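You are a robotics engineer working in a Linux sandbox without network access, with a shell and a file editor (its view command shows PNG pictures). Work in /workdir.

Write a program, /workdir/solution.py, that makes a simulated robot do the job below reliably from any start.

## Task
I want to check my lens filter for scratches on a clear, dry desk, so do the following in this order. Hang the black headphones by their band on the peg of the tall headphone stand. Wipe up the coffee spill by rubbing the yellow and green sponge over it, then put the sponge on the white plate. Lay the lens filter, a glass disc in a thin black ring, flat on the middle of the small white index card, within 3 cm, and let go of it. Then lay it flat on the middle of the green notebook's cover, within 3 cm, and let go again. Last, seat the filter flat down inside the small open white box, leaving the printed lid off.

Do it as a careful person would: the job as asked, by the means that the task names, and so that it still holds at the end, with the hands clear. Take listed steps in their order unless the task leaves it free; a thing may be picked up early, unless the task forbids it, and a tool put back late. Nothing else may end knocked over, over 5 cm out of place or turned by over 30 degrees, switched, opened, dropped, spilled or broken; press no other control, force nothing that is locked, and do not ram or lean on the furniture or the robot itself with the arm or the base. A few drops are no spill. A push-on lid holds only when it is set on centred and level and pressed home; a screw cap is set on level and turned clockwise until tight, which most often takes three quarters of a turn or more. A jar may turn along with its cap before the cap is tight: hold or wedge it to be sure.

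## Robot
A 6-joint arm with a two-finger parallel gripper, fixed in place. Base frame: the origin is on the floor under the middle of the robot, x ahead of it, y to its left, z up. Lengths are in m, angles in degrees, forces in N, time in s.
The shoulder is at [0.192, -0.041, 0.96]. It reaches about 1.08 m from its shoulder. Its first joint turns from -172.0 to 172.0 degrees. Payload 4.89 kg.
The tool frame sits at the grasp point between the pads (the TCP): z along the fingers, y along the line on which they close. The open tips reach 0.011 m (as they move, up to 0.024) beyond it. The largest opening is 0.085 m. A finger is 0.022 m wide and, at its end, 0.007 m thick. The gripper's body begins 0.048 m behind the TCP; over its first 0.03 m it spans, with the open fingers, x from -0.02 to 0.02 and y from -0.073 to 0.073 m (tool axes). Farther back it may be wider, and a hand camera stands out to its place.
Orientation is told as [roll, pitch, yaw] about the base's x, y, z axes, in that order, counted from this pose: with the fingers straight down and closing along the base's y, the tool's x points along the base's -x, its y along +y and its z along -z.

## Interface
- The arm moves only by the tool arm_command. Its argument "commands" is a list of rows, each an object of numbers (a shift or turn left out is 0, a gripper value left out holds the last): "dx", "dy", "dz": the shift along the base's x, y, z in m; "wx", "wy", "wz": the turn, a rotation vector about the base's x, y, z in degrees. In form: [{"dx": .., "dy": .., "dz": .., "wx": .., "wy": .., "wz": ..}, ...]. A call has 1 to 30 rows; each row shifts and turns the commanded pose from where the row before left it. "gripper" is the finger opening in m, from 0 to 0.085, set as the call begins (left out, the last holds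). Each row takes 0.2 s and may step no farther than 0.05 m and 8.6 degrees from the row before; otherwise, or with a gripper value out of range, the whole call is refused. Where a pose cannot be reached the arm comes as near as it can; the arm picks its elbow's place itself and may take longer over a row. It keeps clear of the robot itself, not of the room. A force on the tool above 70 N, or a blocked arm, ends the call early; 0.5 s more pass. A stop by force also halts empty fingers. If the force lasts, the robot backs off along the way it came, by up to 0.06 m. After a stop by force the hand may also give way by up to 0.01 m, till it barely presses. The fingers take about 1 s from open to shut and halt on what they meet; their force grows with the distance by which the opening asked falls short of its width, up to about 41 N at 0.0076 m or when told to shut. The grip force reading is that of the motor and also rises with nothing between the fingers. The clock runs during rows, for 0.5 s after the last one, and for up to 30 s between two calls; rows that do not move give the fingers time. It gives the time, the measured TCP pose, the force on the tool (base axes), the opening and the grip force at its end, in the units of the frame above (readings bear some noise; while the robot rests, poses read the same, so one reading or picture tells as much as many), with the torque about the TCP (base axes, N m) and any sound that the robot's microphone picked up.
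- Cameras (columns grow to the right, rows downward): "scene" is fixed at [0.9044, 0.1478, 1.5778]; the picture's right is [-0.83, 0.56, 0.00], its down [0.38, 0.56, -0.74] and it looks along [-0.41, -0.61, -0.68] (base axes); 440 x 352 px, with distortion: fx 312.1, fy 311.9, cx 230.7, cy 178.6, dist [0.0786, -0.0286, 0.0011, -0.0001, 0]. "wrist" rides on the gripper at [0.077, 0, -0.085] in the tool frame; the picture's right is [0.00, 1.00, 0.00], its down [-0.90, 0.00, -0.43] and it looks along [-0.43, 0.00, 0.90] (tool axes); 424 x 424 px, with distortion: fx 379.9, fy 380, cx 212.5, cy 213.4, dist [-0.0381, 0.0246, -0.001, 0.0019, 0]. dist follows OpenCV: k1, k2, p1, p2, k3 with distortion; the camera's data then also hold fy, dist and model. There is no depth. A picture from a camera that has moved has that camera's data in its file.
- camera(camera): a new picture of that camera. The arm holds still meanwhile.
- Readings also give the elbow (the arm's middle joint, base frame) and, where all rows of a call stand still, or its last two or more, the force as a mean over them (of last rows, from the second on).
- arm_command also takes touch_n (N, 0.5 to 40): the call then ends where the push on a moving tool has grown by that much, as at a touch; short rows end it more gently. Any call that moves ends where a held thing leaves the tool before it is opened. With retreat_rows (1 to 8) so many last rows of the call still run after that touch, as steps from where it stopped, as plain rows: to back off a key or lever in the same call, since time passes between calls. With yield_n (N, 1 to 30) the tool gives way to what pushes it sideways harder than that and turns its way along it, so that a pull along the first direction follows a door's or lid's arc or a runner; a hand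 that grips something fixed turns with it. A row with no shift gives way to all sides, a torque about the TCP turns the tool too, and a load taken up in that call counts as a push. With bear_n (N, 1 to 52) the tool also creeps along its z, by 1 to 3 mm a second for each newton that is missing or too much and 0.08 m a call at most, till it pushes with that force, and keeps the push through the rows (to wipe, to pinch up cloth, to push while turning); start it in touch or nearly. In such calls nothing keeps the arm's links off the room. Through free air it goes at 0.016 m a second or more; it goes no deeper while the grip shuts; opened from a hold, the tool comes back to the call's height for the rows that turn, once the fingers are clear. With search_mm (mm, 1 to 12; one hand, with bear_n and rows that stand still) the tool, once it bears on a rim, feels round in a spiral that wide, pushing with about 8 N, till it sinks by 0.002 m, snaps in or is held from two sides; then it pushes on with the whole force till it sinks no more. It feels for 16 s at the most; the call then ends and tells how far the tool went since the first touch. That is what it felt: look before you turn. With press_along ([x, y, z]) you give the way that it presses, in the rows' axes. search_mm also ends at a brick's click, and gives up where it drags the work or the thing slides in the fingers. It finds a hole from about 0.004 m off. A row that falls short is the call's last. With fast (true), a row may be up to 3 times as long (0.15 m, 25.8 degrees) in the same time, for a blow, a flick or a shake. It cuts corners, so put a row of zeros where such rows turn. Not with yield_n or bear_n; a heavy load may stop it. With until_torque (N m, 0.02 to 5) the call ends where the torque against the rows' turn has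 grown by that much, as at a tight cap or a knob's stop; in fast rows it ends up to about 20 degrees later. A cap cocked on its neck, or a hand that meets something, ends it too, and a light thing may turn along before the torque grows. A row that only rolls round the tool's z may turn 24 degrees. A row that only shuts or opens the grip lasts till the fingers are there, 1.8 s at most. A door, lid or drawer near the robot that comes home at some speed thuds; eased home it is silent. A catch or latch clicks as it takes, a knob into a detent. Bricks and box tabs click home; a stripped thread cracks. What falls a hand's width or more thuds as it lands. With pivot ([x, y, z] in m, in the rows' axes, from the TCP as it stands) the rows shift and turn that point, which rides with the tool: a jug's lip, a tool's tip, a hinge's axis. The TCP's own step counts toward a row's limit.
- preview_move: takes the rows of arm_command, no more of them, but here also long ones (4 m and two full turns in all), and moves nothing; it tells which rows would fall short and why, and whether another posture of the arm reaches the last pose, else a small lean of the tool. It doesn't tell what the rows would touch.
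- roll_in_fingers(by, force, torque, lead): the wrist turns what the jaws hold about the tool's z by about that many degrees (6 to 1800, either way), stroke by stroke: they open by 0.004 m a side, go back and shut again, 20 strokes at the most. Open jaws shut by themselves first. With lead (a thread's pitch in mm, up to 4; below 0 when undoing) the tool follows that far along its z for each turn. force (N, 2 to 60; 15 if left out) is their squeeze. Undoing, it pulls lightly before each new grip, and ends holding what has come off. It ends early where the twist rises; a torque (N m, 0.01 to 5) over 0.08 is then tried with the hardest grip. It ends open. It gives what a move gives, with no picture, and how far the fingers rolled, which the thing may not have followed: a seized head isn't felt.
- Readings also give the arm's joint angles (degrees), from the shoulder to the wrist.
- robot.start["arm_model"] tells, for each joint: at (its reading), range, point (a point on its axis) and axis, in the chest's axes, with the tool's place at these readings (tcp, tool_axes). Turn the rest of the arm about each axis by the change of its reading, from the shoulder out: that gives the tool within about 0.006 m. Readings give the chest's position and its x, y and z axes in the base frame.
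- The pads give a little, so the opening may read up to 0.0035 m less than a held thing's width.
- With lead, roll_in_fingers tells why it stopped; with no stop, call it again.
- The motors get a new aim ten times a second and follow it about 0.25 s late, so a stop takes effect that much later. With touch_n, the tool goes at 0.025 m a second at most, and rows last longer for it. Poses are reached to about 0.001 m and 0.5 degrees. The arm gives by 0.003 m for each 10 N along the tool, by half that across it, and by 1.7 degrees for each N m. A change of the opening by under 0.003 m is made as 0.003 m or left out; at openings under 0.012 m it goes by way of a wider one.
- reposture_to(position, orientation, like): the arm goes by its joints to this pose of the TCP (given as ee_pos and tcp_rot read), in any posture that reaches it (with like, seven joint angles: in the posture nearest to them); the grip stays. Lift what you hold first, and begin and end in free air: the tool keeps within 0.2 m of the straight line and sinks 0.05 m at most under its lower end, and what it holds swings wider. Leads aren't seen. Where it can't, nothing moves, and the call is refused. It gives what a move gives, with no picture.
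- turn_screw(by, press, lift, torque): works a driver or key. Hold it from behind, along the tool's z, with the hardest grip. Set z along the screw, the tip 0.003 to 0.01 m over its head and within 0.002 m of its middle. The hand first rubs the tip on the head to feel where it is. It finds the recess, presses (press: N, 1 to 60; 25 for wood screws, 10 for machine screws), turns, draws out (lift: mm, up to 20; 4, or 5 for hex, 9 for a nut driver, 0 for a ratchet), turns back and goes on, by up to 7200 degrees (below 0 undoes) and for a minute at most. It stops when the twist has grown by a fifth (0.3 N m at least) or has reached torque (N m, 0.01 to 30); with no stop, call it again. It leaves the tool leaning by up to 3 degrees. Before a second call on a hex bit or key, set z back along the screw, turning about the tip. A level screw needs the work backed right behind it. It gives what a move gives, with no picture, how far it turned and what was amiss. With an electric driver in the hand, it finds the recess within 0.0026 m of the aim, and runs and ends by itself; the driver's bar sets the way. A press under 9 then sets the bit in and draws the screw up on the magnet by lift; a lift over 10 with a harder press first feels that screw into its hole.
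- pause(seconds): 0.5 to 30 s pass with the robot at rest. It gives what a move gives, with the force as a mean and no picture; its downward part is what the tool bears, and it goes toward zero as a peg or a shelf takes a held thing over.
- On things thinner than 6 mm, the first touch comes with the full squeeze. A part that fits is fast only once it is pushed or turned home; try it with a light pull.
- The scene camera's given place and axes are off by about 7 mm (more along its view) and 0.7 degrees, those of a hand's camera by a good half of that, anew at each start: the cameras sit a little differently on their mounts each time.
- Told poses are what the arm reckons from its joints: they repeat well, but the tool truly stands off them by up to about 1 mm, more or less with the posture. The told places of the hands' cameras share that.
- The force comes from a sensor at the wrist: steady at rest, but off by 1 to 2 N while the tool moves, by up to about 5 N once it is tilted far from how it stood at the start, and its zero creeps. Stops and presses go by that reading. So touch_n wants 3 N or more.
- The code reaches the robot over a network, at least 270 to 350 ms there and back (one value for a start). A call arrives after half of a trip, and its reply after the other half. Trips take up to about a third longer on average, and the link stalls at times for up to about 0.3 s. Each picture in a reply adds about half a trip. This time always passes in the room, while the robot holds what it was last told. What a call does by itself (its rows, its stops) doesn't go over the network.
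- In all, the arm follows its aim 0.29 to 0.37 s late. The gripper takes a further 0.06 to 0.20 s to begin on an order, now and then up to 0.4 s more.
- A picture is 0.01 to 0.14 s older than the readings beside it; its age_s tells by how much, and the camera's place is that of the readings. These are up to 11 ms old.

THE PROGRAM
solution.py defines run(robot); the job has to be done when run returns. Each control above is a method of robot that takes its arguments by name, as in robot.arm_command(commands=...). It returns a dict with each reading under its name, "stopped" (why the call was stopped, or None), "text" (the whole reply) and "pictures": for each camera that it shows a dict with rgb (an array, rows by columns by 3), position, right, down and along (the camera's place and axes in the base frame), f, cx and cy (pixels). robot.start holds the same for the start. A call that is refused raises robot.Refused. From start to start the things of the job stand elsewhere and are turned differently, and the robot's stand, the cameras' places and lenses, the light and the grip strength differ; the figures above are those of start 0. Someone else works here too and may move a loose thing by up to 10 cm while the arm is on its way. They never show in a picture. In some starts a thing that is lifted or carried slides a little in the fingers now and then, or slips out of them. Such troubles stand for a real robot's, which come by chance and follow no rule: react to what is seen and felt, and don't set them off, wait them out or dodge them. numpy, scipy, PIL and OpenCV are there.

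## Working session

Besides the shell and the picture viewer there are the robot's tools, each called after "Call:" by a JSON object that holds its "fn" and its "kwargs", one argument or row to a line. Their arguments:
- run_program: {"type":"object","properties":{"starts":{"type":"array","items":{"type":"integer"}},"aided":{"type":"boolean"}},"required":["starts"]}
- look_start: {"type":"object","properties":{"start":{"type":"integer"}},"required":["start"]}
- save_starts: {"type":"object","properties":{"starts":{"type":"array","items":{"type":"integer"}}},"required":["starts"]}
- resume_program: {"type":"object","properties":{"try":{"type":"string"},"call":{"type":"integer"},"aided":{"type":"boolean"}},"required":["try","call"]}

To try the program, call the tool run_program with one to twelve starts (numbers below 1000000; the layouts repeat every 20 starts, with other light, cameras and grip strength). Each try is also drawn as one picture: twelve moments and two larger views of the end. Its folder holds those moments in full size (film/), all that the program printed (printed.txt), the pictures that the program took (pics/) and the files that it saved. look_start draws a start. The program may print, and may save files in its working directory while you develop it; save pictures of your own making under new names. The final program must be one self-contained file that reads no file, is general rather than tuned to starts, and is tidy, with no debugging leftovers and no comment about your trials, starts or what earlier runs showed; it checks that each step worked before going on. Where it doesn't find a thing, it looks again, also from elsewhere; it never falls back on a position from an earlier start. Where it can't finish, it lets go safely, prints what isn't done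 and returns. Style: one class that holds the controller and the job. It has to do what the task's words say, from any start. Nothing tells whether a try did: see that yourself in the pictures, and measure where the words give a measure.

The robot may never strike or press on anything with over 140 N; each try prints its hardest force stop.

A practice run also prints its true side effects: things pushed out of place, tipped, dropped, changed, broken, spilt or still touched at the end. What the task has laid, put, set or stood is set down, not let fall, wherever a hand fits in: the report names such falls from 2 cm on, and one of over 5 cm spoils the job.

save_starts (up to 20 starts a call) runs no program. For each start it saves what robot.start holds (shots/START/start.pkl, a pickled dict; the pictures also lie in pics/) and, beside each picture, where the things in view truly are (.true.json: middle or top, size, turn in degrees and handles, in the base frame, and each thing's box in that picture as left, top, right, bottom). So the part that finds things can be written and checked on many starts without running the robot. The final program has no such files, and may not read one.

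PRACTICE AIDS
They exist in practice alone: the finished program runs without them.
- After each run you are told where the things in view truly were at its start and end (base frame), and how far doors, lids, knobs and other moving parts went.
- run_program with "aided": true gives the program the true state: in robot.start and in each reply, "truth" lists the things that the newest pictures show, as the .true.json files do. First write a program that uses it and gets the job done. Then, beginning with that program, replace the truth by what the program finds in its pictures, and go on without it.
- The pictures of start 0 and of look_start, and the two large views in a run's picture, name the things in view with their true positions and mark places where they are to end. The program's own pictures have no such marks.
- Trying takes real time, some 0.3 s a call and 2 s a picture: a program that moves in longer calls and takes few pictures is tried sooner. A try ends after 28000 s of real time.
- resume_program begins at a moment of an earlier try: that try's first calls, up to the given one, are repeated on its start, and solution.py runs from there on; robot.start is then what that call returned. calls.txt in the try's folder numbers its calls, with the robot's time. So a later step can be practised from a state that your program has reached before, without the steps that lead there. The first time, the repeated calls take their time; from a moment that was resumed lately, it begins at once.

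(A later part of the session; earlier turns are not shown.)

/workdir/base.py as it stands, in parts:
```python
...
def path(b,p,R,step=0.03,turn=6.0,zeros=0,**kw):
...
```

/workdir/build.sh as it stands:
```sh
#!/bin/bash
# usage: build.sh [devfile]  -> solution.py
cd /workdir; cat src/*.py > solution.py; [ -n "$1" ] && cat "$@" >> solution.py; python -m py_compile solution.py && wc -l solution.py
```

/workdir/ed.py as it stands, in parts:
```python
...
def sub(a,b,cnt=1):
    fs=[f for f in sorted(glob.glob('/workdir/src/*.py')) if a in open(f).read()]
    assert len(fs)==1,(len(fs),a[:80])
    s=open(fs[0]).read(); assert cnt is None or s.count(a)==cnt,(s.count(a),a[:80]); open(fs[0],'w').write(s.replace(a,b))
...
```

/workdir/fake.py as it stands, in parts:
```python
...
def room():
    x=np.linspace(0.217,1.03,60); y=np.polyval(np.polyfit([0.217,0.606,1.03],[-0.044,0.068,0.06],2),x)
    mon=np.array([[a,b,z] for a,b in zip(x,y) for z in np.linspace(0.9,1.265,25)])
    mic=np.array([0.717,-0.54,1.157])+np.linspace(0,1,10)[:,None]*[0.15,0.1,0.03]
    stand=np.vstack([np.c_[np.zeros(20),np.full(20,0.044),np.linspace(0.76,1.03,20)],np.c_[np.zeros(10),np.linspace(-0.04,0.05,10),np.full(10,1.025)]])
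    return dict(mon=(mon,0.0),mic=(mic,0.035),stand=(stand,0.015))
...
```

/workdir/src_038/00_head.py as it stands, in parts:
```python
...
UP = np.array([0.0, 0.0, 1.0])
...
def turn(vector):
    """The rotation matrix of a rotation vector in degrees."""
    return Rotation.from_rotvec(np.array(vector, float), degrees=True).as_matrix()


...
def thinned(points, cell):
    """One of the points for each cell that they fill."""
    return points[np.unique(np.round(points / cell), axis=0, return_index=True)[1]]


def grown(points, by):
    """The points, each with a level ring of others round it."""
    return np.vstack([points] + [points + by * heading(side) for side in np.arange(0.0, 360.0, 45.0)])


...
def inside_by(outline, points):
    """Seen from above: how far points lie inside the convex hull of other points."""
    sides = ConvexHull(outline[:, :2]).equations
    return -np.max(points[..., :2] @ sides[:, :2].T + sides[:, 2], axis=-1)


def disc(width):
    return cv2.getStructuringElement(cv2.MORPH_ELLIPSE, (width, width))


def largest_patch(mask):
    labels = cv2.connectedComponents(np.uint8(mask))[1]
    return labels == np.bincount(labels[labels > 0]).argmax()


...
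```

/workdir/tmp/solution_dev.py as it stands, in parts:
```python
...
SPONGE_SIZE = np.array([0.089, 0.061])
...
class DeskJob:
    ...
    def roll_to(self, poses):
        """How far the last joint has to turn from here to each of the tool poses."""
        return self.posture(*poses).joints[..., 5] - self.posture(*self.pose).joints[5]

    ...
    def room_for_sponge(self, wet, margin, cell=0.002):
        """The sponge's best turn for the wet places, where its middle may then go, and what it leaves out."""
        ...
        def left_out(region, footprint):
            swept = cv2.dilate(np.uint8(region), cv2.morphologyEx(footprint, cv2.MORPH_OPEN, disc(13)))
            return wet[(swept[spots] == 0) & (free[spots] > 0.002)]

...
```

View /workdir/tmp/b.png

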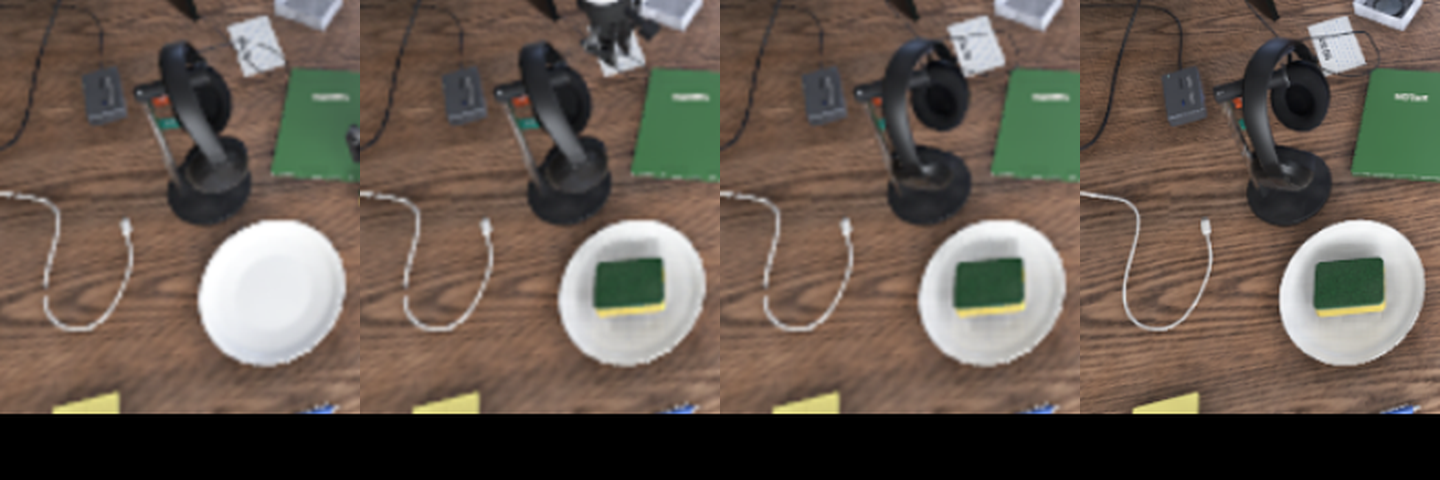

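View /workdir/tmp/a.png

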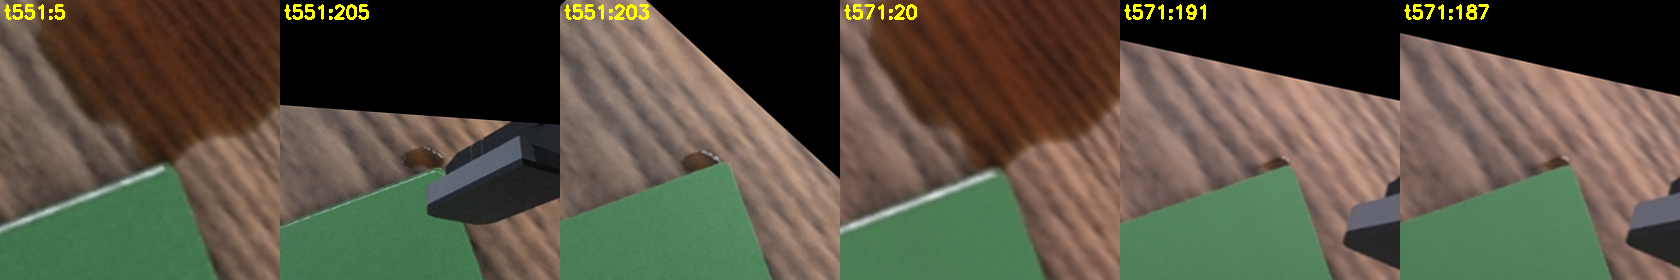

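```bash
cd /workdir && cat src/70_wipe*.py
```

```text
    # ------------------------------------------------------------------ sponge

    def find_spill(self, views):
        """The places that the coffee covers: the brownest broad patch on the desk."""
        places = self.lattice(level(self.shoulder) + UP * self.desk, 1.05, 0.004)
        brown, shown = self.bare_desk_map(views, "brown", places)
        inside = inside_by(self.desk_outline, places)
        excess = (brown - np.median(brown[shown & (inside > 0)])) * shown
        broad = cv2.blur(excess, (17, 17)) * (inside > 0)
        peak = np.unravel_index(broad.argmax(), broad.shape)
        if broad[peak] < 0.3:
            return None
        wet = cv2.morphologyEx(np.uint8(cv2.blur(excess, (3, 3)) > 0.5 * broad[peak]), cv2.MORPH_OPEN, disc(5))
        return places[largest_patch(wet * (np.linalg.norm(places - places[peak], axis=-1) < 0.14))]

    def coffee_left(self, spill):
        """The places in and about the spill that still look wet, or else those that can't be seen."""
        places = self.lattice(spill.mean(axis=0), 0.16, 0.002)
        near = distances(places, spill, 0.02) < 0.012
        views, unseen = [], near
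        while len(views) < 4 and unseen.sum() > 0.04 * near.sum():
            view = self.look_at(places[unseen].mean(axis=0), 0.4, views, slant=12.0, above_centre=20.0)
            if view is None:
                break
            views.append(view)
            brown, shown = self.bare_desk_map(views, "brown", places)
            unseen = near & ~shown
        if unseen.sum() > 0.3 * near.sum():
            return places[unseen]
        excess = cv2.blur((brown - np.median(brown[shown])) * shown, (3, 3))
        return places[cv2.morphologyEx(np.uint8(near & (excess > 0.28)), cv2.MORPH_OPEN, disc(3)) > 0]

    def pose_on_plate(self, grasp):
        """The best tool pose for setting the sponge on the plate with this grasp, and its cost."""
        yaw, side, off = grid(np.arange(0, 360, 15), np.arange(0, 360, 60), [0.0, 0.012])
        middle = self.things["plate"][0] + UP * SURFACES["plate"][2]
        poses = compose((middle + heading(side) * off[:, None], turn(yaw[:, None] * UP)), grasp)
        room = np.min([self.clearance(*pose, gap=SPONGE_OPENING, skip=["plate", "sponge"])
                       for pose in (poses, raised(poses, 0.05), backed(poses, 0.1))], axis=0)
        costs = 40 * off + 60 * np.maximum(0.045 - room, 0) + np.abs(self.posture(*poses).joints[:, 5]) / 600
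        costs[room < 0.018] = np.inf
        return picked(poses, costs.argmin()), costs.min()

    def plan_sponge_grasps(self):
        """Grasps across the sponge's width, leaning along its length if the plate cannot be reached else."""
        side, lean = grid([0, 180], np.arange(-30, 31, 10))
        own = UP * (0.024 + 0.00016 * np.abs(lean))[:, None], self.leaning(heading(side), lean)
        poses = compose(self.things["sponge"], own)
        room = self.room_for_grasps("sponge", poses, SPONGE_OPENING, [self.surface_under(self.things["sponge"][0])])
        costs = ((lean / 25) ** 2 + 50 * np.maximum(0.02 - room, 0) + np.abs(self.posture(*poses).joints[:, 5]) / 400
                 + [self.pose_on_plate(picked(own, i))[1] for i in range(len(lean))])
        return [Record(own=picked(own, i)) for i in cheapest(np.where(room > 0.001, costs, np.inf), 6)]

    def take_sponge(self):
        for _ in range(5):
            if self.held:
                return
            grasp = self.line_up("sponge", self.plan_sponge_grasps)
            if grasp is None:
                raise RuntimeError("the sponge lies where the hand cannot take it")
            self.take("sponge", grasp, SPONGE_OPENING, 0.04, (0.036, 0.05), 0.04)
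        if not self.held:
            raise RuntimeError("the sponge would not stay in the hand")

    def room_for_sponge(self, wet, margin, cell=0.002):
        """The sponge's best turn for the wet places, where its middle may then go, and what it leaves out."""
        places = self.lattice(wet.mean(axis=0), 0.24, cell)
        free = distances(places + 0.015 * UP, np.vstack([self.clutter, self.shoulder]), 0.03) - 0.01
        for name in self.things:
            if name != "sponge":
                free = np.minimum(free, -inside_by(self.skin_of(name), places))
        spots = tuple(np.int32(np.round((wet - places[0, 0]) / cell))[:, [1, 0]].T)
        ways = []

        def left_out(region, footprint):
            swept = cv2.dilate(np.uint8(region), cv2.morphologyEx(footprint, cv2.MORPH_OPEN, disc(13)))
            return wet[(swept[spots] == 0) & (free[spots] > 0.002)]

        for yaw in np.arange(0.0, 360.0, 6.0):
            square = self.lattice(0 * UP, 0.056, cell) @ turn(UP * yaw)
            footprint = np.uint8(np.all(np.abs(square[..., :2]) < SPONGE_SIZE / 2, axis=-1))
            allowed = cv2.dilate(np.uint8(free < margin), footprint) == 0
            nearest = places[allowed][cKDTree(places[allowed]).query(thinned(wet, 0.012))[1]]
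            poses = compose((nearest, np.tile(turn(UP * yaw), (len(nearest), 1, 1))), inverse(self.hold))
            room = self.clearance(*poses, skip=["notebook", "plate", "card"]).min()
            if room > 0.008:
                cost = (60 * len(left_out(allowed, footprint)) / len(wet) + 30 * max(0.03 - room, 0)
                        + abs(self.roll_to(poses).mean()) / 500)
                ways.append(Record(cost=cost, axes=turn(UP * yaw), footprint=footprint, allowed=allowed,
                                   nearest=nearest))
        if not ways:
            raise RuntimeError("the sponge cannot be brought to the spill")
        return changed(min(ways, key=lambda way: way.cost), places=places, cell=cell, left_out=left_out)

    def plan_loops(self, wet):
        """Tool poses along loops over the wet places, well clear of other things; and the places left out."""
        room = self.room_for_sponge(wet, 0.009)
        region = np.uint8(room.allowed & (inside_by(grown(room.nearest, 0.008), room.places) > 0))
        broad = cv2.morphologyEx(region, cv2.MORPH_OPEN, disc(11))
        largest = np.uint8(largest_patch(broad if broad.any() else region))
        depth = cv2.distanceTransform(largest, cv2.DIST_L2, 5) * room.cell
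        way = []
        for inset in np.arange(0.0, depth.max(), 0.022):
            contours = cv2.findContours(np.uint8(depth > inset), cv2.RETR_EXTERNAL, cv2.CHAIN_APPROX_NONE)[0]
            loop = room.places[tuple(cv2.approxPolyDP(max(contours, key=len), 1.0, True)[:, 0, ::-1].T)]
            first = np.linalg.norm(loop - (way[-1] if way else self.place), axis=1).argmin()
            way += [*loop[first:], *loop[:first + 1]]
        poses = [compose((place, room.axes), inverse(self.hold)) for place in way[::-1] + way[1:]]
        return poses, room.left_out(largest, room.footprint)

    def plan_strokes(self, wet):
        """Tool poses for strokes from the middle of the spill out to the wet places and back.

        They may just touch other things, since they go toward them and cannot drag them along.
        """
        room = self.room_for_sponge(wet, -0.003)
        depth = cv2.distanceTransform(np.uint8(room.allowed), cv2.DIST_L2, 5) * room.cell
        fitness = np.minimum(depth, 0.03) - 0.3 * np.linalg.norm(room.places - self.spill.mean(axis=0), axis=-1)
        way = [room.places[room.allowed][fitness[room.allowed].argmax()]]
        for end in thinned(room.nearest, 0.024):
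            cells = np.int32(np.round((np.linspace(way[0], end, 12)[:-1] - room.places[0, 0]) / room.cell))
            if room.allowed[cells[:, 1], cells[:, 0]].all():
                way += [end, end, end + 0.02 * unit(way[0] - end), end, end, way[0]]
        return [compose((place, room.axes), inverse(self.hold)) for place in way]

    def rub(self, poses):
        """Presses the sponge on the desk and moves it through the poses; tells whether it kept its seat."""
        seated = (self.travel(raised(poses[0], 0.04)) and self.lower(0.06) and self.held
                  and abs(self.place[2] - poses[0][0][2]) < 0.015)
        if seated:
            self.press_through(poses, 6.0, 0.012)
        self.shift(0.04 * UP, 0.01)
        return seated and self.held

    def wipe_spill(self):
        """Rubs over the spill and a margin round it, then over what was left out or still looks wet."""
        wet, looped = thinned(grown(self.spill, 0.006), 0.004), False
        for attempt in range(8):
            if not self.held:
                for name in ("plate", "notebook"):
                    self.find(name, 0.4)
                self.take_sponge()
            poses, missed = (self.plan_strokes(wet), []) if looped else self.plan_loops(wet)
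            if not self.rub(poses):
                self.put_back()
                continue
            looped, wet = True, missed
            if len(wet) <= 3:
                wet = self.coffee_left(self.spill)
                if len(wet) < (10 if attempt < 4 else 50):
                    return
        raise RuntimeError("some coffee is left")

    def lay_sponge(self):
        """Carries the held sponge to the plate, and lets go when the plate's floor bears it."""
        pose, cost = self.pose_on_plate(inverse(self.hold))
        if not np.isfinite(cost):
            self.put_back()
            return False
        if not (self.travel(raised(pose, 0.05)) and self.still_there("plate", self.photograph())):
            return False
        if self.lower(0.07) and self.held and self.place[2] < pose[0][2] + 0.015:
            self.lay_down(SPONGE_OPENING)
            return True
        self.shift(0.05 * UP)
        return False

    def put_sponge_on_plate(self):
        for _ in range(6):
            self.find("plate", 0.36)
            self.take_sponge()
            if self.lay_sponge():
                if self.notice("sponge", self.find("plate", 0.36), 0.06) is None:
                    self.find("sponge")
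                if np.linalg.norm(level(self.things["sponge"][0] - self.things["plate"][0])) < 0.03:
                    return
        raise RuntimeError("the sponge would not stay on the plate")
```

```bash
cd /workdir && cat dev.py; cat t_wplan.py; cat fake.py; cat tools.py
```

```text
# ---- practice-only hooks
import pickle as _pk, resource as _res, traceback as _tb, sys as _sys
_log = open('log.txt', 'w'); _views = open('views.pkl', 'wb'); _n = [0]; _LIMIT = [1e9]
def _say(*a):
    print(*a, file=_log, flush=True)
def _who():
    return '<'.join(f.name for f in _tb.extract_stack()[-3:-9:-1] if f.name not in ('follow', 'shift', '_w', '_command_d', '<listcomp>', 'look_from'))
_photo, _cmd, _notice, _search = DeskJob.photograph, DeskJob.command, DeskJob.notice, DeskJob.search
def _photograph(self):
    v = _photo(self); v.index = _n[0]; _n[0] += 1
    _pk.dump(dict(view=v, who=_who(), things=dict(self.things), held=self.held, hold=self.hold, desk=self.desk, err=self.mount_error,
                  clutter=self.clutter, desk_outline=self.desk_outline, time=self.reply['time'], truth=_truth[0]), _views); _views.flush()
    _say('PIC', v.index, _who()); return v
def _command(self, rows, **o):
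    if self.reply['time'] > _LIMIT[0]: raise RuntimeError('dev time limit')
    ok = _cmd(self, rows, **o); r = self.reply
    _say('%.1f' % r['time'], _who(), len(rows), o or '', 'p', np.round(self.place, 4), 'F', r['contact_force'], 'gap', r['finger_gap'], r['gripper_force'], 'q', np.int32(r['joint angles'])[[0, 1, 3, 4, 5, 6]],
         '' if ok else 'STOP ' + str(r['stopped']), [l for l in r['text'].split('\n') if 'reach' in l or 'sound' in l or 'heard' in l] or '')
    return ok
def _notice2(self, name, *a, **k):
    m = _notice(self, name, *a, **k); _say('  notice', name, None if m is None else round(float(m), 4), np.round(self.things[name][0], 4), round(float(bearing(self.things[name][1][:, 0]))), 'PROPPED %.0f' % np.degrees(np.arccos(min(1, self.things[name][1][2, 2]))) if self.is_propped(name, self.things[name]) else '', 'OVER' if name == 'headphones' and self.shapes[name] is OVERTURNED[name] else ''); return m
def _search2(self, name, *a, **k):
    f = _search(self, name, *a, **k); _say('  search', name, f and (round(float(f.support), 2), round(float(f.seen), 2), np.round(f.pose[0], 3))); return f
DeskJob.photograph, DeskJob.command, DeskJob.notice, DeskJob.search = _photograph, _command, _notice2, _search2
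_truth = [None]; _init, _fit, _hold = DeskJob.__init__, DeskJob.fit, DeskJob.check_hold
class _Spy:
    def __init__(s, r): s._r = r
    def __getattr__(s, k): return getattr(s._r, k)
    def camera(s, **k):
        o = s._r.camera(**k); _truth[0] = o.get('truth'); return o
def _init2(self, robot): _init(self, _Spy(robot))
def _fit2(self, *a, **k):
    f = _fit(self, *a, **k); w = _sys._getframe(1).f_code.co_name
    if w not in ('search', '<genexpr>', 'notice', '<listcomp>', 'fits_near', 'fit_stand'):
        _say('  fit', w + ('' if w != 'still_there' else ' ' * 0),  round(float(f.support), 2), round(float(f.seen), 2), 'shift', np.round(within(a[2], f.pose[0]) * 1000, 1), 'turn', np.round(turn_of(a[2][1].T @ f.pose[1]), 1), _sys._getframe(1).f_locals.get('name', ''), _sys._getframe(2).f_code.co_name)
    return f
DeskJob.__init__, DeskJob.fit = _init2, _fit2
_cl = DeskJob.coffee_left
def _cl2(self, spill):
    w = _cl(self, spill); _say('  coffee_left', len(w), 'of', len(spill) * 4); return w
DeskJob.coffee_left = _cl2
_pw, _ps = DeskJob.plan_loops, DeskJob.plan_strokes
def _pw2(self, wet):
    r = _pw(self, wet); _say('  plan_wiping', len(wet), 'missed', len(r[1])); return r
def _ps2(self, wet):
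    r = _ps(self, wet); _say('  plan_wiping strokes', len(wet), len(r)); return r
DeskJob.plan_loops, DeskJob.plan_strokes = _pw2, _ps2
_co = DeskJob.clear_off
def _co2(self): _say('TRACE', _tb.format_exc()); _co(self)
DeskJob.clear_off = _co2
_lh = DeskJob.lead_height
def _lh2(self, a, b):
    h = _lh(self, a, b); _say('  lead_height', round(float(h), 3), list(np.round(a, 4)), list(np.round(b, 4))); return h
DeskJob.lead_height = _lh2
import sys
from t_dims import *
from t_show import job_at
ims=[];L=[]
for n in [int(a) for a in sys.argv[1:]]:
    D=shots(n); K=[d for d in D if 'take_stock' in d['who'] or 'survey' in d['who']]
    j=job_at(n,D[len(K)]); V=[j.correct(x['view'],j.mount_error) for x in K]
    for v in V: v.maps={}
    spill=j.find_spill(V); c=spill.mean(0); cell=.001; P=j.lattice(c,.2,cell)
    im=np.dstack([np.exp(j.desk_map(V,k,P)[0])-12 for k in 'RGB' if not S.SHADES.update(R=(1,0,0),G=(0,1,0),B=(0,0,1))]); im=np.ascontiguousarray(np.uint8(np.clip(im,0,255)))
    k=[i for i,d in enumerate(D) if 'coffee_left' in d['who']][0]; j=job_at(n,D[k-1]); j.things=dict(D[k]['things'])
    j.spill=spill; poses,missed=j.plan_loops(S.thinned(S.grown(spill,.006),.004)); st=j.plan_strokes(missed) if len(missed)>3 else []; px=lambda p:np.int32(np.round((p-P[0,0])[...,:2]/cell))

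    W=np.array([S.compose(p,j.hold)[0] for p in poses]); cv2.polylines(im,[px(W)],False,(255,255,0),1)
    if st: cv2.polylines(im,[px(np.array([S.compose(p,j.hold)[0] for p in st]))],False,(255,255,255),1)
    for pose in st[1::6]: cv2.polylines(im,[px(S.placed(S.compose(pose,j.hold),S.slab(.089,.061,0)[[0,2,6,4]]))],True,(255,255,255),1)
    for p in missed: cv2.circle(im,tuple(map(int,px(p))),1,(255,0,0),-1)
    for p in j.clutter: cv2.circle(im,tuple(map(int,px(p))),2,(255,0,255),-1)
    ims.append(im); L.append(f'{n} {np.linalg.norm(np.diff(W,axis=0),axis=1).sum():.2f}m {len(missed)}')
save('tmp/b.png',mosaic(ims,3,1.0,L))
import numpy as np
from tools import *
R0=np.diag([-1.,1,-1])
class Fake:
    """kinematic stand-in for the robot, for checking paths offline"""
    class Refused(Exception): pass
    def __init__(s,n):
        s.start=load(n%20)[0]; s.p=np.array(s.start['ee_pos']); s.R=Rot.from_euler('xyz',s.start['tcp_rot'],degrees=True).as_matrix()@R0; s.gap=0.085; s.t=0; s.trace=[]
    def reply(s): return dict(stopped=None,time=s.t,ee_pos=list(s.p),tcp_rot=list(Rot.from_matrix(s.R@R0.T).as_euler('xyz',degrees=True)),finger_gap=s.gap,contact_force=[0,0,0],gripper_force=0,pictures=s.start['pictures'],text='')
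    def arm_command(s,commands,gripper=None,**k):
        assert len(commands)<=30
        if gripper is not None: s.gap=gripper
        for c in commands:
            d=np.array([c.get(k,0) for k in('dx','dy','dz')]);w=np.array([c.get(k,0) for k in('wx','wy','wz')])
            assert np.linalg.norm(d)<=0.05 and np.linalg.norm(w)<=8.6,(d,w)
            s.p=s.p+d; s.R=Rot.from_rotvec(w,degrees=True).as_matrix()@s.R; s.t+=0.2; s.trace.append((s.p,s.R))
        s.t+=1; return s.reply()
    def camera(s,camera): return s.reply()
def room():
    x=np.linspace(0.217,1.03,60); y=np.polyval(np.polyfit([0.217,0.606,1.03],[-0.044,0.068,0.06],2),x)
    mon=np.array([[a,b,z] for a,b in zip(x,y) for z in np.linspace(0.9,1.265,25)])
    mic=np.array([0.717,-0.54,1.157])+np.linspace(0,1,10)[:,None]*[0.15,0.1,0.03]
    stand=np.vstack([np.c_[np.zeros(20),np.full(20,0.044),np.linspace(0.76,1.03,20)],np.c_[np.zeros(10),np.linspace(-0.04,0.05,10),np.full(10,1.025)]])
    return dict(mon=(mon,0.0),mic=(mic,0.035),stand=(stand,0.015))
def margins(j,trace,n):
    o,D=deskframe(n); P=np.array([t[0] for t in trace]);R=np.array([t[1] for t in trace]); out={}; keep=j.clutter
    for k,(pts,r) in room().items():
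        j.obstacle_points=lambda skip=(),pts=pts:pts@D.T+o; d=j.desk; j.desk=0; out[k]=round(float(j.clearance(P,R).min()-r),3); j.desk=d
    del j.obstacle_points
    return out
import pickle, json, numpy as np, cv2
def load(s):
    st=pickle.load(open(f'/workdir/shots/{s}/start.pkl','rb'))
    tr=json.load(open(f'/workdir/shots/{s}/pics/000_scene.true.json'))['things']
    return st,{t['name']:t for t in tr}
def save(p,rgb): cv2.imwrite(p,np.ascontiguousarray(rgb[...,::-1]))
def mosaic(ims,n,scale=1.0,labels=None):
    out=[]
    for i,im in enumerate(ims):
        im=cv2.resize(im,None,fx=scale,fy=scale,interpolation=cv2.INTER_CUBIC if scale>1 else cv2.INTER_AREA)
        im=np.ascontiguousarray(im)
        if labels is not None: cv2.putText(im,str(labels[i]),(4,18),0,0.6,(255,255,0),2)
        out.append(im)
    H=max(i.shape[0] for i in out);W=max(i.shape[1] for i in out)
    m=np.zeros((H*((len(out)+n-1)//n),W*n,3),np.uint8)
    for i,im in enumerate(out):
        m[H*(i//n):H*(i//n)+im.shape[0],W*(i%n):W*(i%n)+im.shape[1]]=im
    return m
from scipy.spatial.transform import Rotation as Rot
def rz(a): return Rot.from_euler('z',a,degrees=True).as_matrix()
def Kd(p): return np.array([[p['f'],0,p['cx']],[0,p.get('fy',p['f']),p['cy']],[0,0,1.]]),np.array(p['dist'],float)
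def camR(p): return np.array([p['right'],p['down'],p['along']],float)
def rays(p,uv):
    K,d=Kd(p); n=cv2.undistortPoints(np.array(uv,float).reshape(-1,1,2),K,d).reshape(-1,2)
    r=np.c_[n,np.ones(len(n))]@camR(p); return r/np.linalg.norm(r,axis=1)[:,None]
def proj(p,X):
    X=np.asarray(X,float); c=(X-np.array(p['position']))@camR(p).T; K,d=Kd(p)
    z=np.maximum(c[...,2],1e-3); x=np.clip(c[...,0]/z,-1.3,1.3); y=np.clip(c[...,1]/z,-1.3,1.3); r2=x*x+y*y
    k=1+d[0]*r2+d[1]*r2*r2+d[4]*r2**3
    return np.stack([K[0,0]*(x*k+2*d[2]*x*y+d[3]*(r2+2*x*x))+K[0,2],K[1,1]*(y*k+d[2]*(r2+2*y*y)+2*d[3]*x*y)+K[1,2]],-1)
def tri(obs):
    A=np.zeros((3,3));b=np.zeros(3)
    for o,r in obs:
        M=np.eye(3)-np.outer(r,r);A+=M;b+=M@o
    X=np.linalg.solve(A,b); return X,[float(np.round(np.linalg.norm(np.cross(X-o,r)),4)) for o,r in obs]
def deskframe(s):
    S=load(s%20)[1]['headphone stand']; return np.r_[S.get('top',S.get('centre'))[:2],0],rz(S['yaw'])
def todesk(p,s):
    o,D=deskframe(s); q=dict(p); q['position']=D.T@(np.array(p['position'])-o)
    for k in('right','down','along'): q[k]=D.T@np.array(p[k])
    return q
def ortho(p,x0,x1,y0,y1,z,res):
    xs=np.arange(x0,x1,res);ys=np.arange(y1,y0,-res);X,Y=np.meshgrid(xs,ys)
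    uv=proj(p,np.stack([X,Y,np.full_like(X,z)],-1)).astype(np.float32)
    return cv2.remap(p['rgb'],uv[...,0],uv[...,1],cv2.INTER_CUBIC)
import glob
def survey(n):
    f=sorted(glob.glob(f'/workdir/runs/*_start{n}/survey.pkl'))[-1]
    return pickle.load(open(f,'rb'))
def rundir(n): return sorted(glob.glob(f'/workdir/runs/*_start{n}'),key=lambda d:int(d.split('/')[-1].split('_')[0]))[-1] if isinstance(n,int) else n
def shots(n):
    out=[]; f=open(rundir(n)+'/views.pkl','rb')
    while True:
        try: out.append(pickle.load(f))
        except EOFError: return out
```

```bash
cd /workdir && python t_wplan.py 551 571 && python - <<'E'
import cv2
im=cv2.imread('/workdir/tmp/b.png'); cv2.imwrite('/workdir/tmp/b.png',cv2.resize(im,None,fx=1.5,fy=1.5))
E
cat t_dims.py; grep -n "SPONGE_SIZE\|def thinned" -A3 src/00_head.py src/10_shapes.py | head -40; grep -n "def press_through" -A25 src/*.py; grep -n "def bare_desk_map" -A25 src/*.py; grep -n "def desk_map" -A25 src/*.py
```

```text
import sys,glob,os,pickle
from cache import *
from fake import Fake
from solution import round_part,slab
def prepared(n):
    f=f'tmp/prep{n}.pkl'
    j=S.DeskJob(Fake(n))
    if not os.path.exists(f):
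        D=shots(n); K=[d for d in D if 'take_stock' in d['who'] or 'survey' in d['who']][:9]
        V=[j.correct(d['view'],np.zeros(6)) for d in K]
        for v in V: v.maps={}
        j.calibrate(V); pickle.dump((V,j.mount_error,j.desk),open(f,'wb'))
    V,j.mount_error,j.desk=pickle.load(open(f,'rb')); return j,V
NS=[100,101,102,103,104,105,106,107,108,109,110,111,112,113,114,115,116,117,118,119,123,124]
if __name__=='__main__':
    C=[(n,*prepared(n)) for n in NS]
    def test(name,label,parts):
        s=[]
        for n,j,V in C:
            p,yaw=true_xy(n,name); pose=(np.r_[p,j.desk],rz(yaw)); s.append(j.fit(S.changed(S.SHAPES[name],parts=parts),j.views_showing(V,pose[0]),pose).support)
        print(name,label,'mean %.3f'%np.mean(s),np.sort(s)[:4].round(2))
    for r,h in((.1,.02),(.101,.02),(.102,.02),(.103,.02),(.101,.023),(.1,.023)): test('plate',(r,h),[round_part([(0.06, 0.06, 0.0), (r,r,h)])])
    for a in((.21,.148,.013,.008),(.212,.15,.013,.008),(.21,.145,.013,.008),(.21,.151,.013,.008),(.21,.148,.013,.012),(.208,.148,.013,.008)): test('notebook',a,[slab(*a)])
    for a in((.089,.061,.032,.024),(.087,.059,.032,.024),(.091,.063,.032,.024),(.089,.061,.032,.027),(.089,.061,.032,.021),(.089,.061,.034,.026)): test('sponge',a,[slab(*a)])
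src/00_head.py:103:def thinned(points, cell):
src/00_head.py-104-    """One of the points for each cell that they fill."""
src/00_head.py-105-    return points[np.unique(np.round(points / cell), axis=0, return_index=True)[1]]
src/00_head.py-106-
--
src/10_shapes.py:125:SPONGE_SIZE = np.array([0.089, 0.061])
src/10_shapes.py-126-CARRY_RISE = 0.12
src/10_shapes.py-127-HOVER = {"headphones": 0.1, "sponge": 0.12, "filter": 0.11}
src/10_shapes.py-128-
src/50_hand.py:67:    def press_through(self, poses, force, step):
src/50_hand.py-68-        """Bears down on what the hand or its load touches, and moves level through the poses."""
src/50_hand.py-69-        pressing = dict(bear_n=force, press_along=[0.0, 0.0, -1.0])
src/50_hand.py-70-        self.command(np.zeros((3, 6)), **pressing)
src/50_hand.py-71-        self.follow([(level(place) + UP * self.place[2], axes) for place, axes in poses], step, **pressing)
src/50_hand.py-72-
src/50_hand.py-73-    def let_go(self, opening):
src/50_hand.py-74-        if self.held:
src/50_hand.py-75-            self.things[self.held] = compose(self.pose, self.hold)
src/50_hand.py-76-        self.held = None
src/50_hand.py-77-        self.grip(opening)
src/50_hand.py-78-
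src/50_hand.py-79-    def put_back(self):
src/50_hand.py-80-        """Sets the load, if there is one, down where it was picked up."""
src/50_hand.py-81-        for _ in range(2):
src/50_hand.py-82-            if self.held and self.travel(raised(compose(self.things[self.held], inverse(self.hold)), 0.05)):
src/50_hand.py-83-                self.set_down(0.07)
src/50_hand.py-84-        if self.held:
src/50_hand.py-85-            raise RuntimeError(f"the {self.held} cannot be put back")
src/50_hand.py-86-
src/50_hand.py-87-    def set_down(self, most):
src/50_hand.py-88-        """Lowers the load onto whatever lies under it, and lets go."""
src/50_hand.py-89-        self.lower(most, 4.0)
src/50_hand.py-90-        self.lay_down(self.open_gap)
src/50_hand.py-91-
src/50_hand.py-92-    def lay_down(self, opening):
src/40_find.py:52:    def bare_desk_map(self, views, shade, places):
src/40_find.py-53-        return self.desk_map(self.without(set(self.things) - {self.held}, views), shade, places)
src/40_find.py-54-
src/40_find.py-55-    def likely_poses(self, shape, views, centre, radius, count, cell=0.004):
src/40_find.py-56-        """The poses within a radius at which the shape's footprint stands out most from the desk."""
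src/40_find.py-57-        size = np.linalg.norm(shape.skin[:, :2], axis=1).max() + 0.025
src/40_find.py-58-        places = self.lattice(centre + UP * shape.height, radius + size, cell)
src/40_find.py-59-        values, shown = self.desk_map(views, shape.shade, places)
src/40_find.py-60-        layers, half = np.float32(np.dstack([values * shown, shown])), int(size / cell)
src/40_find.py-61-        yaws, scores = np.arange(0.0, max(shape.turns, 1), 12.0), []
src/40_find.py-62-        for yaw in yaws:
src/40_find.py-63-            inside = np.zeros((2 * half + 1,) * 2, np.uint8)
src/40_find.py-64-            for part in [part for part in shape.parts if part[:, 2].max() < 0.1]:
src/40_find.py-65-                corners = (part @ turn(UP * yaw).T)[:, :2] / cell + half
src/40_find.py-66-                cv2.fillConvexPoly(inside, cv2.convexHull(np.int32(np.round(corners))), 1)
src/40_find.py-67-            around = (cv2.distanceTransform(1 - inside, cv2.DIST_L2, 3) < 0.02 / cell) & (inside == 0)
src/40_find.py-68-            sums = [cv2.filter2D(layers, -1, np.float32(k / k.sum()), borderType=cv2.BORDER_CONSTANT)
src/40_find.py-69-                    for k in (inside, around)]
src/40_find.py-70-            inner, outer = [s[..., 0] / np.maximum(s[..., 1], 0.01) for s in sums]
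src/40_find.py-71-            scores.append((inner - outer) * np.clip(2.5 * np.minimum(sums[0][..., 1], sums[1][..., 1]) - 1, 0, 1))
src/40_find.py-72-        scores = np.array(scores) * (np.linalg.norm(level(places - centre), axis=-1) <= radius)
src/40_find.py-73-        poses = []
src/40_find.py-74-        for _ in range(count):
src/40_find.py-75-            k, row, column = np.unravel_index(scores.argmax(), scores.shape)
src/40_find.py-76-            if scores[k, row, column] < 0.2 * shape.contrast:
src/40_find.py-77-                break
src/40_find.py:28:    def desk_map(self, views, shade, places):
src/40_find.py-29-        """The mean of a shade over the views at a lattice of places, and where any view shows it."""
src/40_find.py-30-        total, weight = np.zeros((2, *places.shape[:2]), np.float32)
src/40_find.py-31-        for view in views:
src/40_find.py-32-            values, shown = self.sample(view, shade, self.project(view, places))
src/40_find.py-33-            sight = places - view.place
src/40_find.py-34-            sharpness = shown * np.abs(sight[..., 2]) ** 2 / dot(sight, sight) ** 3
src/40_find.py-35-            total += sharpness * values
src/40_find.py-36-            weight += sharpness
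src/40_find.py-37-        return total / np.maximum(weight, 1e-6), weight > 0
src/40_find.py-38-
src/40_find.py-39-    def without(self, names, views):
src/40_find.py-40-        """The views with what these things cover or hide left out."""
src/40_find.py-41-        parts = [placed(self.things[name], part) for name in names for part in self.shapes[name].body]
src/40_find.py-42-        masked = []
src/40_find.py-43-        for view in views:
src/40_find.py-44-            covered = cv2.dilate(self.silhouette(view, self.in_front(view, parts)), disc(7))
src/40_find.py-45-            masked.append(changed(view, maps={**view.maps, "unhidden": self.unhidden(view) & (covered == 0)}))
src/40_find.py-46-        return masked
src/40_find.py-47-
src/40_find.py-48-    def apart(self, name, views):
src/40_find.py-49-        """The views in which to look for a thing: a white one shows no edge where it touches another."""
src/40_find.py-50-        return self.without([other for other in self.things if other != name and {name, other} <= WHITE], views)
src/40_find.py-51-
src/40_find.py-52-    def bare_desk_map(self, views, shade, places):
src/40_find.py-53-        return self.desk_map(self.without(set(self.things) - {self.held}, views), shade, places)
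```

View /workdir/tmp/b.png

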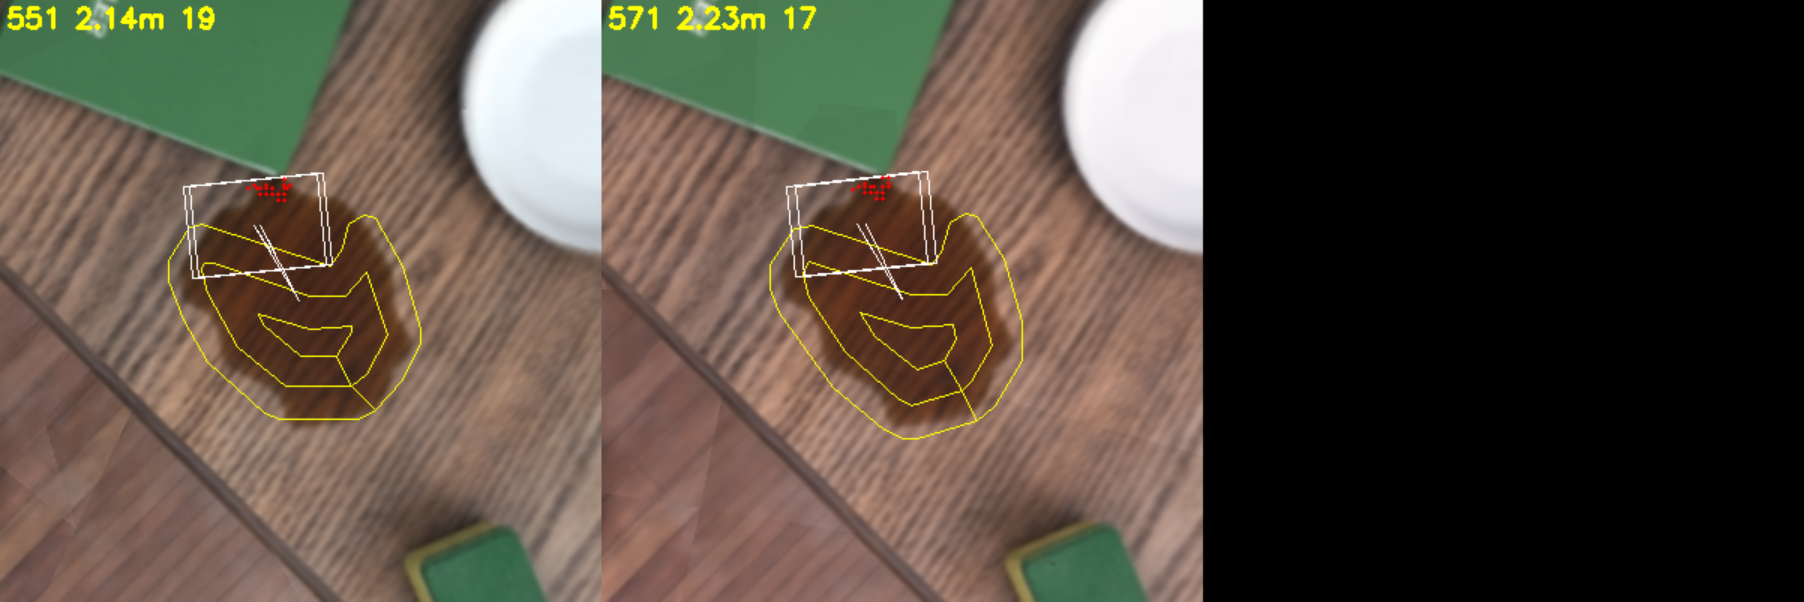

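```bash
cd /workdir && grep -n "def grown" -A6 src/00_head.py; cat ed.py; python - <<'E'
import sys; sys.path.insert(0,'/workdir')
from ed import sub
sub("        room = self.room_for_sponge(wet, -0.003)\n","        room = self.room_for_sponge(thinned(grown(wet, 0.01), 0.004), -0.003)\n")
E
./build.sh; python t_wplan.py 551 571 544 564 550 549
```

```text
108:def grown(points, by):
109-    """The points, each with a level ring of others round it."""
110-    return np.vstack([points] + [points + by * heading(side) for side in np.arange(0.0, 360.0, 45.0)])
111-
112-
113-def distances(points, others, most):
114-    """How far each point is from the nearest of the others, up to a limit."""
import glob
def sub(a,b,cnt=1):
    fs=[f for f in sorted(glob.glob('/workdir/src/*.py')) if a in open(f).read()]
    assert len(fs)==1,(len(fs),a[:80])
    s=open(fs[0]).read(); assert cnt is None or s.count(a)==cnt,(s.count(a),a[:80]); open(fs[0],'w').write(s.replace(a,b))
def method(name,new):
    """replace a whole method (with its decorator kept) by new text"""
    import re
    fs=[f for f in sorted(glob.glob('/workdir/src/*.py')) if f'    def {name}(' in open(f).read()]; assert len(fs)==1,(name,fs)
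    s=open(fs[0]).read(); i=s.index(f'\n    def {name}(')+1
    m=re.search(r'\n\n(    def |    @|    # ---|\ndef )',s[i:]); k=i+m.start()+1 if m else len(s)
    open(fs[0],'w').write(s[:i]+new.strip('\n')+'\n'+s[k:] if new.strip() else s[:i]+s[k+1:])
1773 solution.py
```

View /workdir/tmp/b.png

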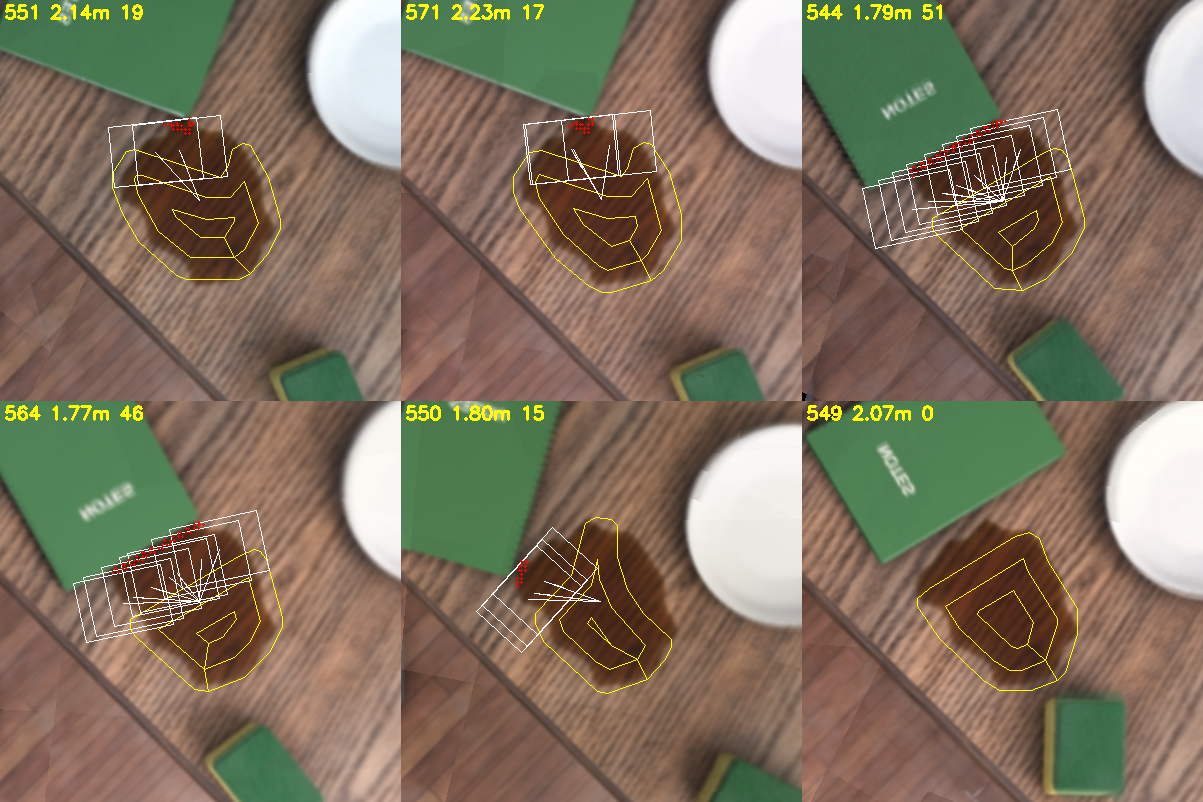

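```bash
cd /workdir && python - <<'E'
import sys; sys.path.insert(0,'/workdir')
from ed import sub
sub("""                cost = (60 * len(left_out(allowed, footprint)) / len(wet) + 30 * max(0.03 - room, 0)
                        + abs(self.roll_to(poses).mean()) / 500)
                ways.append(Record(cost=cost, axes=turn(UP * yaw), footprint=footprint, allowed=allowed,
                                   nearest=nearest))
""","""                region = np.uint8(allowed & (inside_by(grown(nearest, 0.008), places) > 0))
                cost = (60 * len(left_out(region, footprint)) / len(wet) + 30 * max(0.03 - room, 0)
                        + abs(self.roll_to(poses).mean()) / 500)
                ways.append(Record(cost=cost, axes=turn(UP * yaw), footprint=footprint, allowed=allowed,
                                   nearest=nearest, region=region))
""")
sub("""        region = np.uint8(room.allowed & (inside_by(grown(room.nearest, 0.008), room.places) > 0))
        broad = cv2.morphologyEx(region, cv2.MORPH_OPEN, disc(11))
        largest = np.uint8(largest_patch(broad if broad.any() else region))
""","""        broad = cv2.morphologyEx(room.region, cv2.MORPH_OPEN, disc(11))
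        largest = np.uint8(largest_patch(broad if broad.any() else room.region))
""")
sub("cv2.dilate(np.uint8(region), cv2.morph","cv2.dilate(region, cv2.morph")
E
grep -n "def inside_by" -A12 src/00_head.py
./build.sh; time python t_wplan.py 551 571 544 564 550 549
```

```text
119:def inside_by(outline, points):
120-    """Seen from above: how far points lie inside the convex hull of other points."""
121-    sides = ConvexHull(outline[:, :2]).equations
122-    return -np.max(points[..., :2] @ sides[:, :2].T + sides[:, 2], axis=-1)
123-
124-
125-def disc(width):
126-    return cv2.getStructuringElement(cv2.MORPH_ELLIPSE, (width, width))
127-
128-
129-def largest_patch(mask):
130-    labels = cv2.connectedComponents(np.uint8(mask))[1]
131-    return labels == np.bincount(labels[labels > 0]).argmax()
1773 solution.py
real	0m27.585s
user	0m23.414s
sys	0m0.641s
```

View /workdir/tmp/b.png

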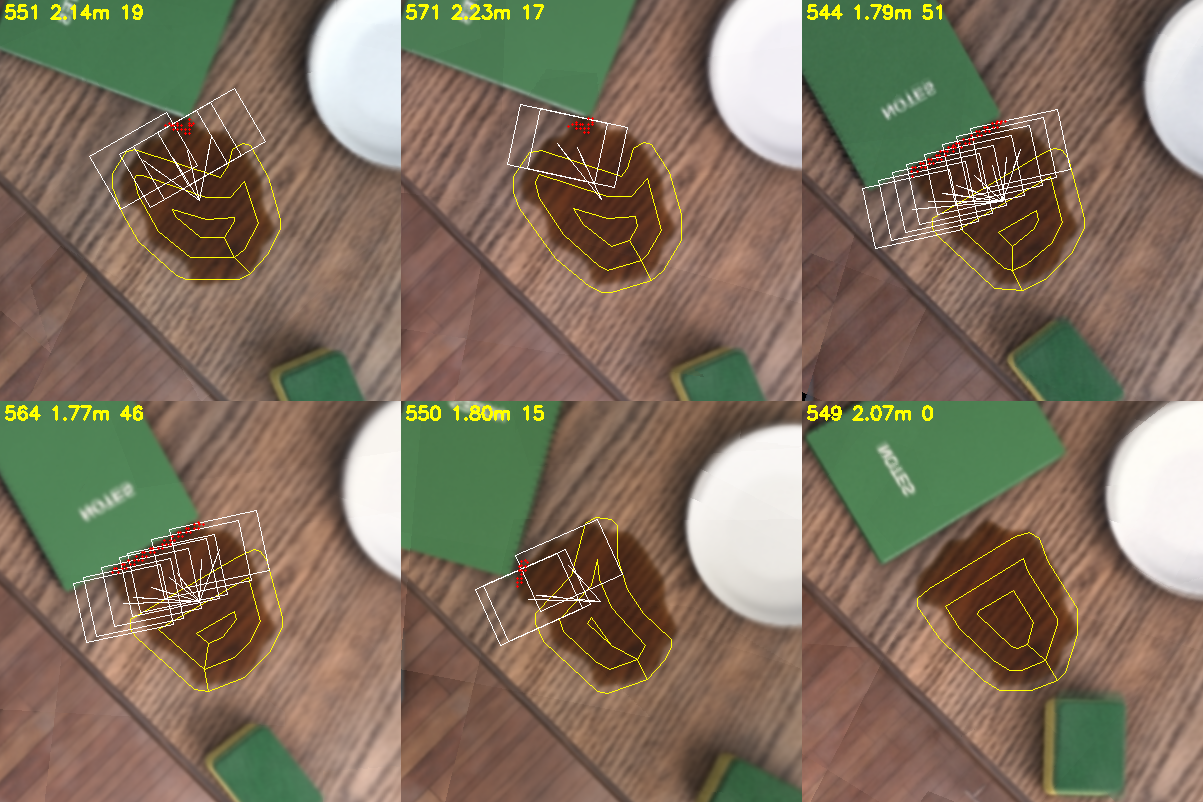

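```bash
cd /workdir && python - <<'E'
import sys; sys.path.insert(0,'/workdir')
from ed import sub
sub("""                region = np.uint8(allowed & (inside_by(grown(nearest, 0.008), places) > 0))
                cost = (60 * len(left_out(region, footprint)) / len(wet) + 30 * max(0.03 - room, 0)
                        + abs(self.roll_to(poses).mean()) / 500)
                ways.append(Record(cost=cost, axes=turn(UP * yaw), footprint=footprint, allowed=allowed,
                                   nearest=nearest, region=region))
""","""                beyond_edge = np.max(np.abs((samples - nearest) @ turn(UP * yaw))[:, :2] - SPONGE_SIZE / 2, axis=1)
                cost = (60 * len(left_out(allowed, footprint)) / len(wet) + 30 * max(0.03 - room, 0)
                        + 300 * np.maximum(beyond_edge + 0.006, 0).mean() + abs(self.roll_to(poses).mean()) / 500)
                ways.append(Record(cost=cost, axes=turn(UP * yaw), footprint=footprint, allowed=allowed,
                                   nearest=nearest))
""")
sub("""        broad = cv2.morphologyEx(room.region, cv2.MORPH_OPEN, disc(11))
        largest = np.uint8(largest_patch(broad if broad.any() else room.region))
""","""        region = np.uint8(room.allowed & (inside_by(grown(room.nearest, 0.008), room.places) > 0))
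        broad = cv2.morphologyEx(region, cv2.MORPH_OPEN, disc(11))
        largest = np.uint8(largest_patch(broad if broad.any() else region))
""")
sub("cv2.dilate(region, cv2.morph","cv2.dilate(np.uint8(region), cv2.morph")
sub(".query(thinned(wet, 0.012))[1]]",".query(samples)[1]]")
sub("""        ways = []

        def left_out""","""        samples, ways = thinned(wet, 0.012), []

        def left_out""")
E
./build.sh; time python t_wplan.py 551 571 544 564 550 549
```

```text
1774 solution.py
real	0m17.759s
user	0m15.244s
sys	0m0.587s
```

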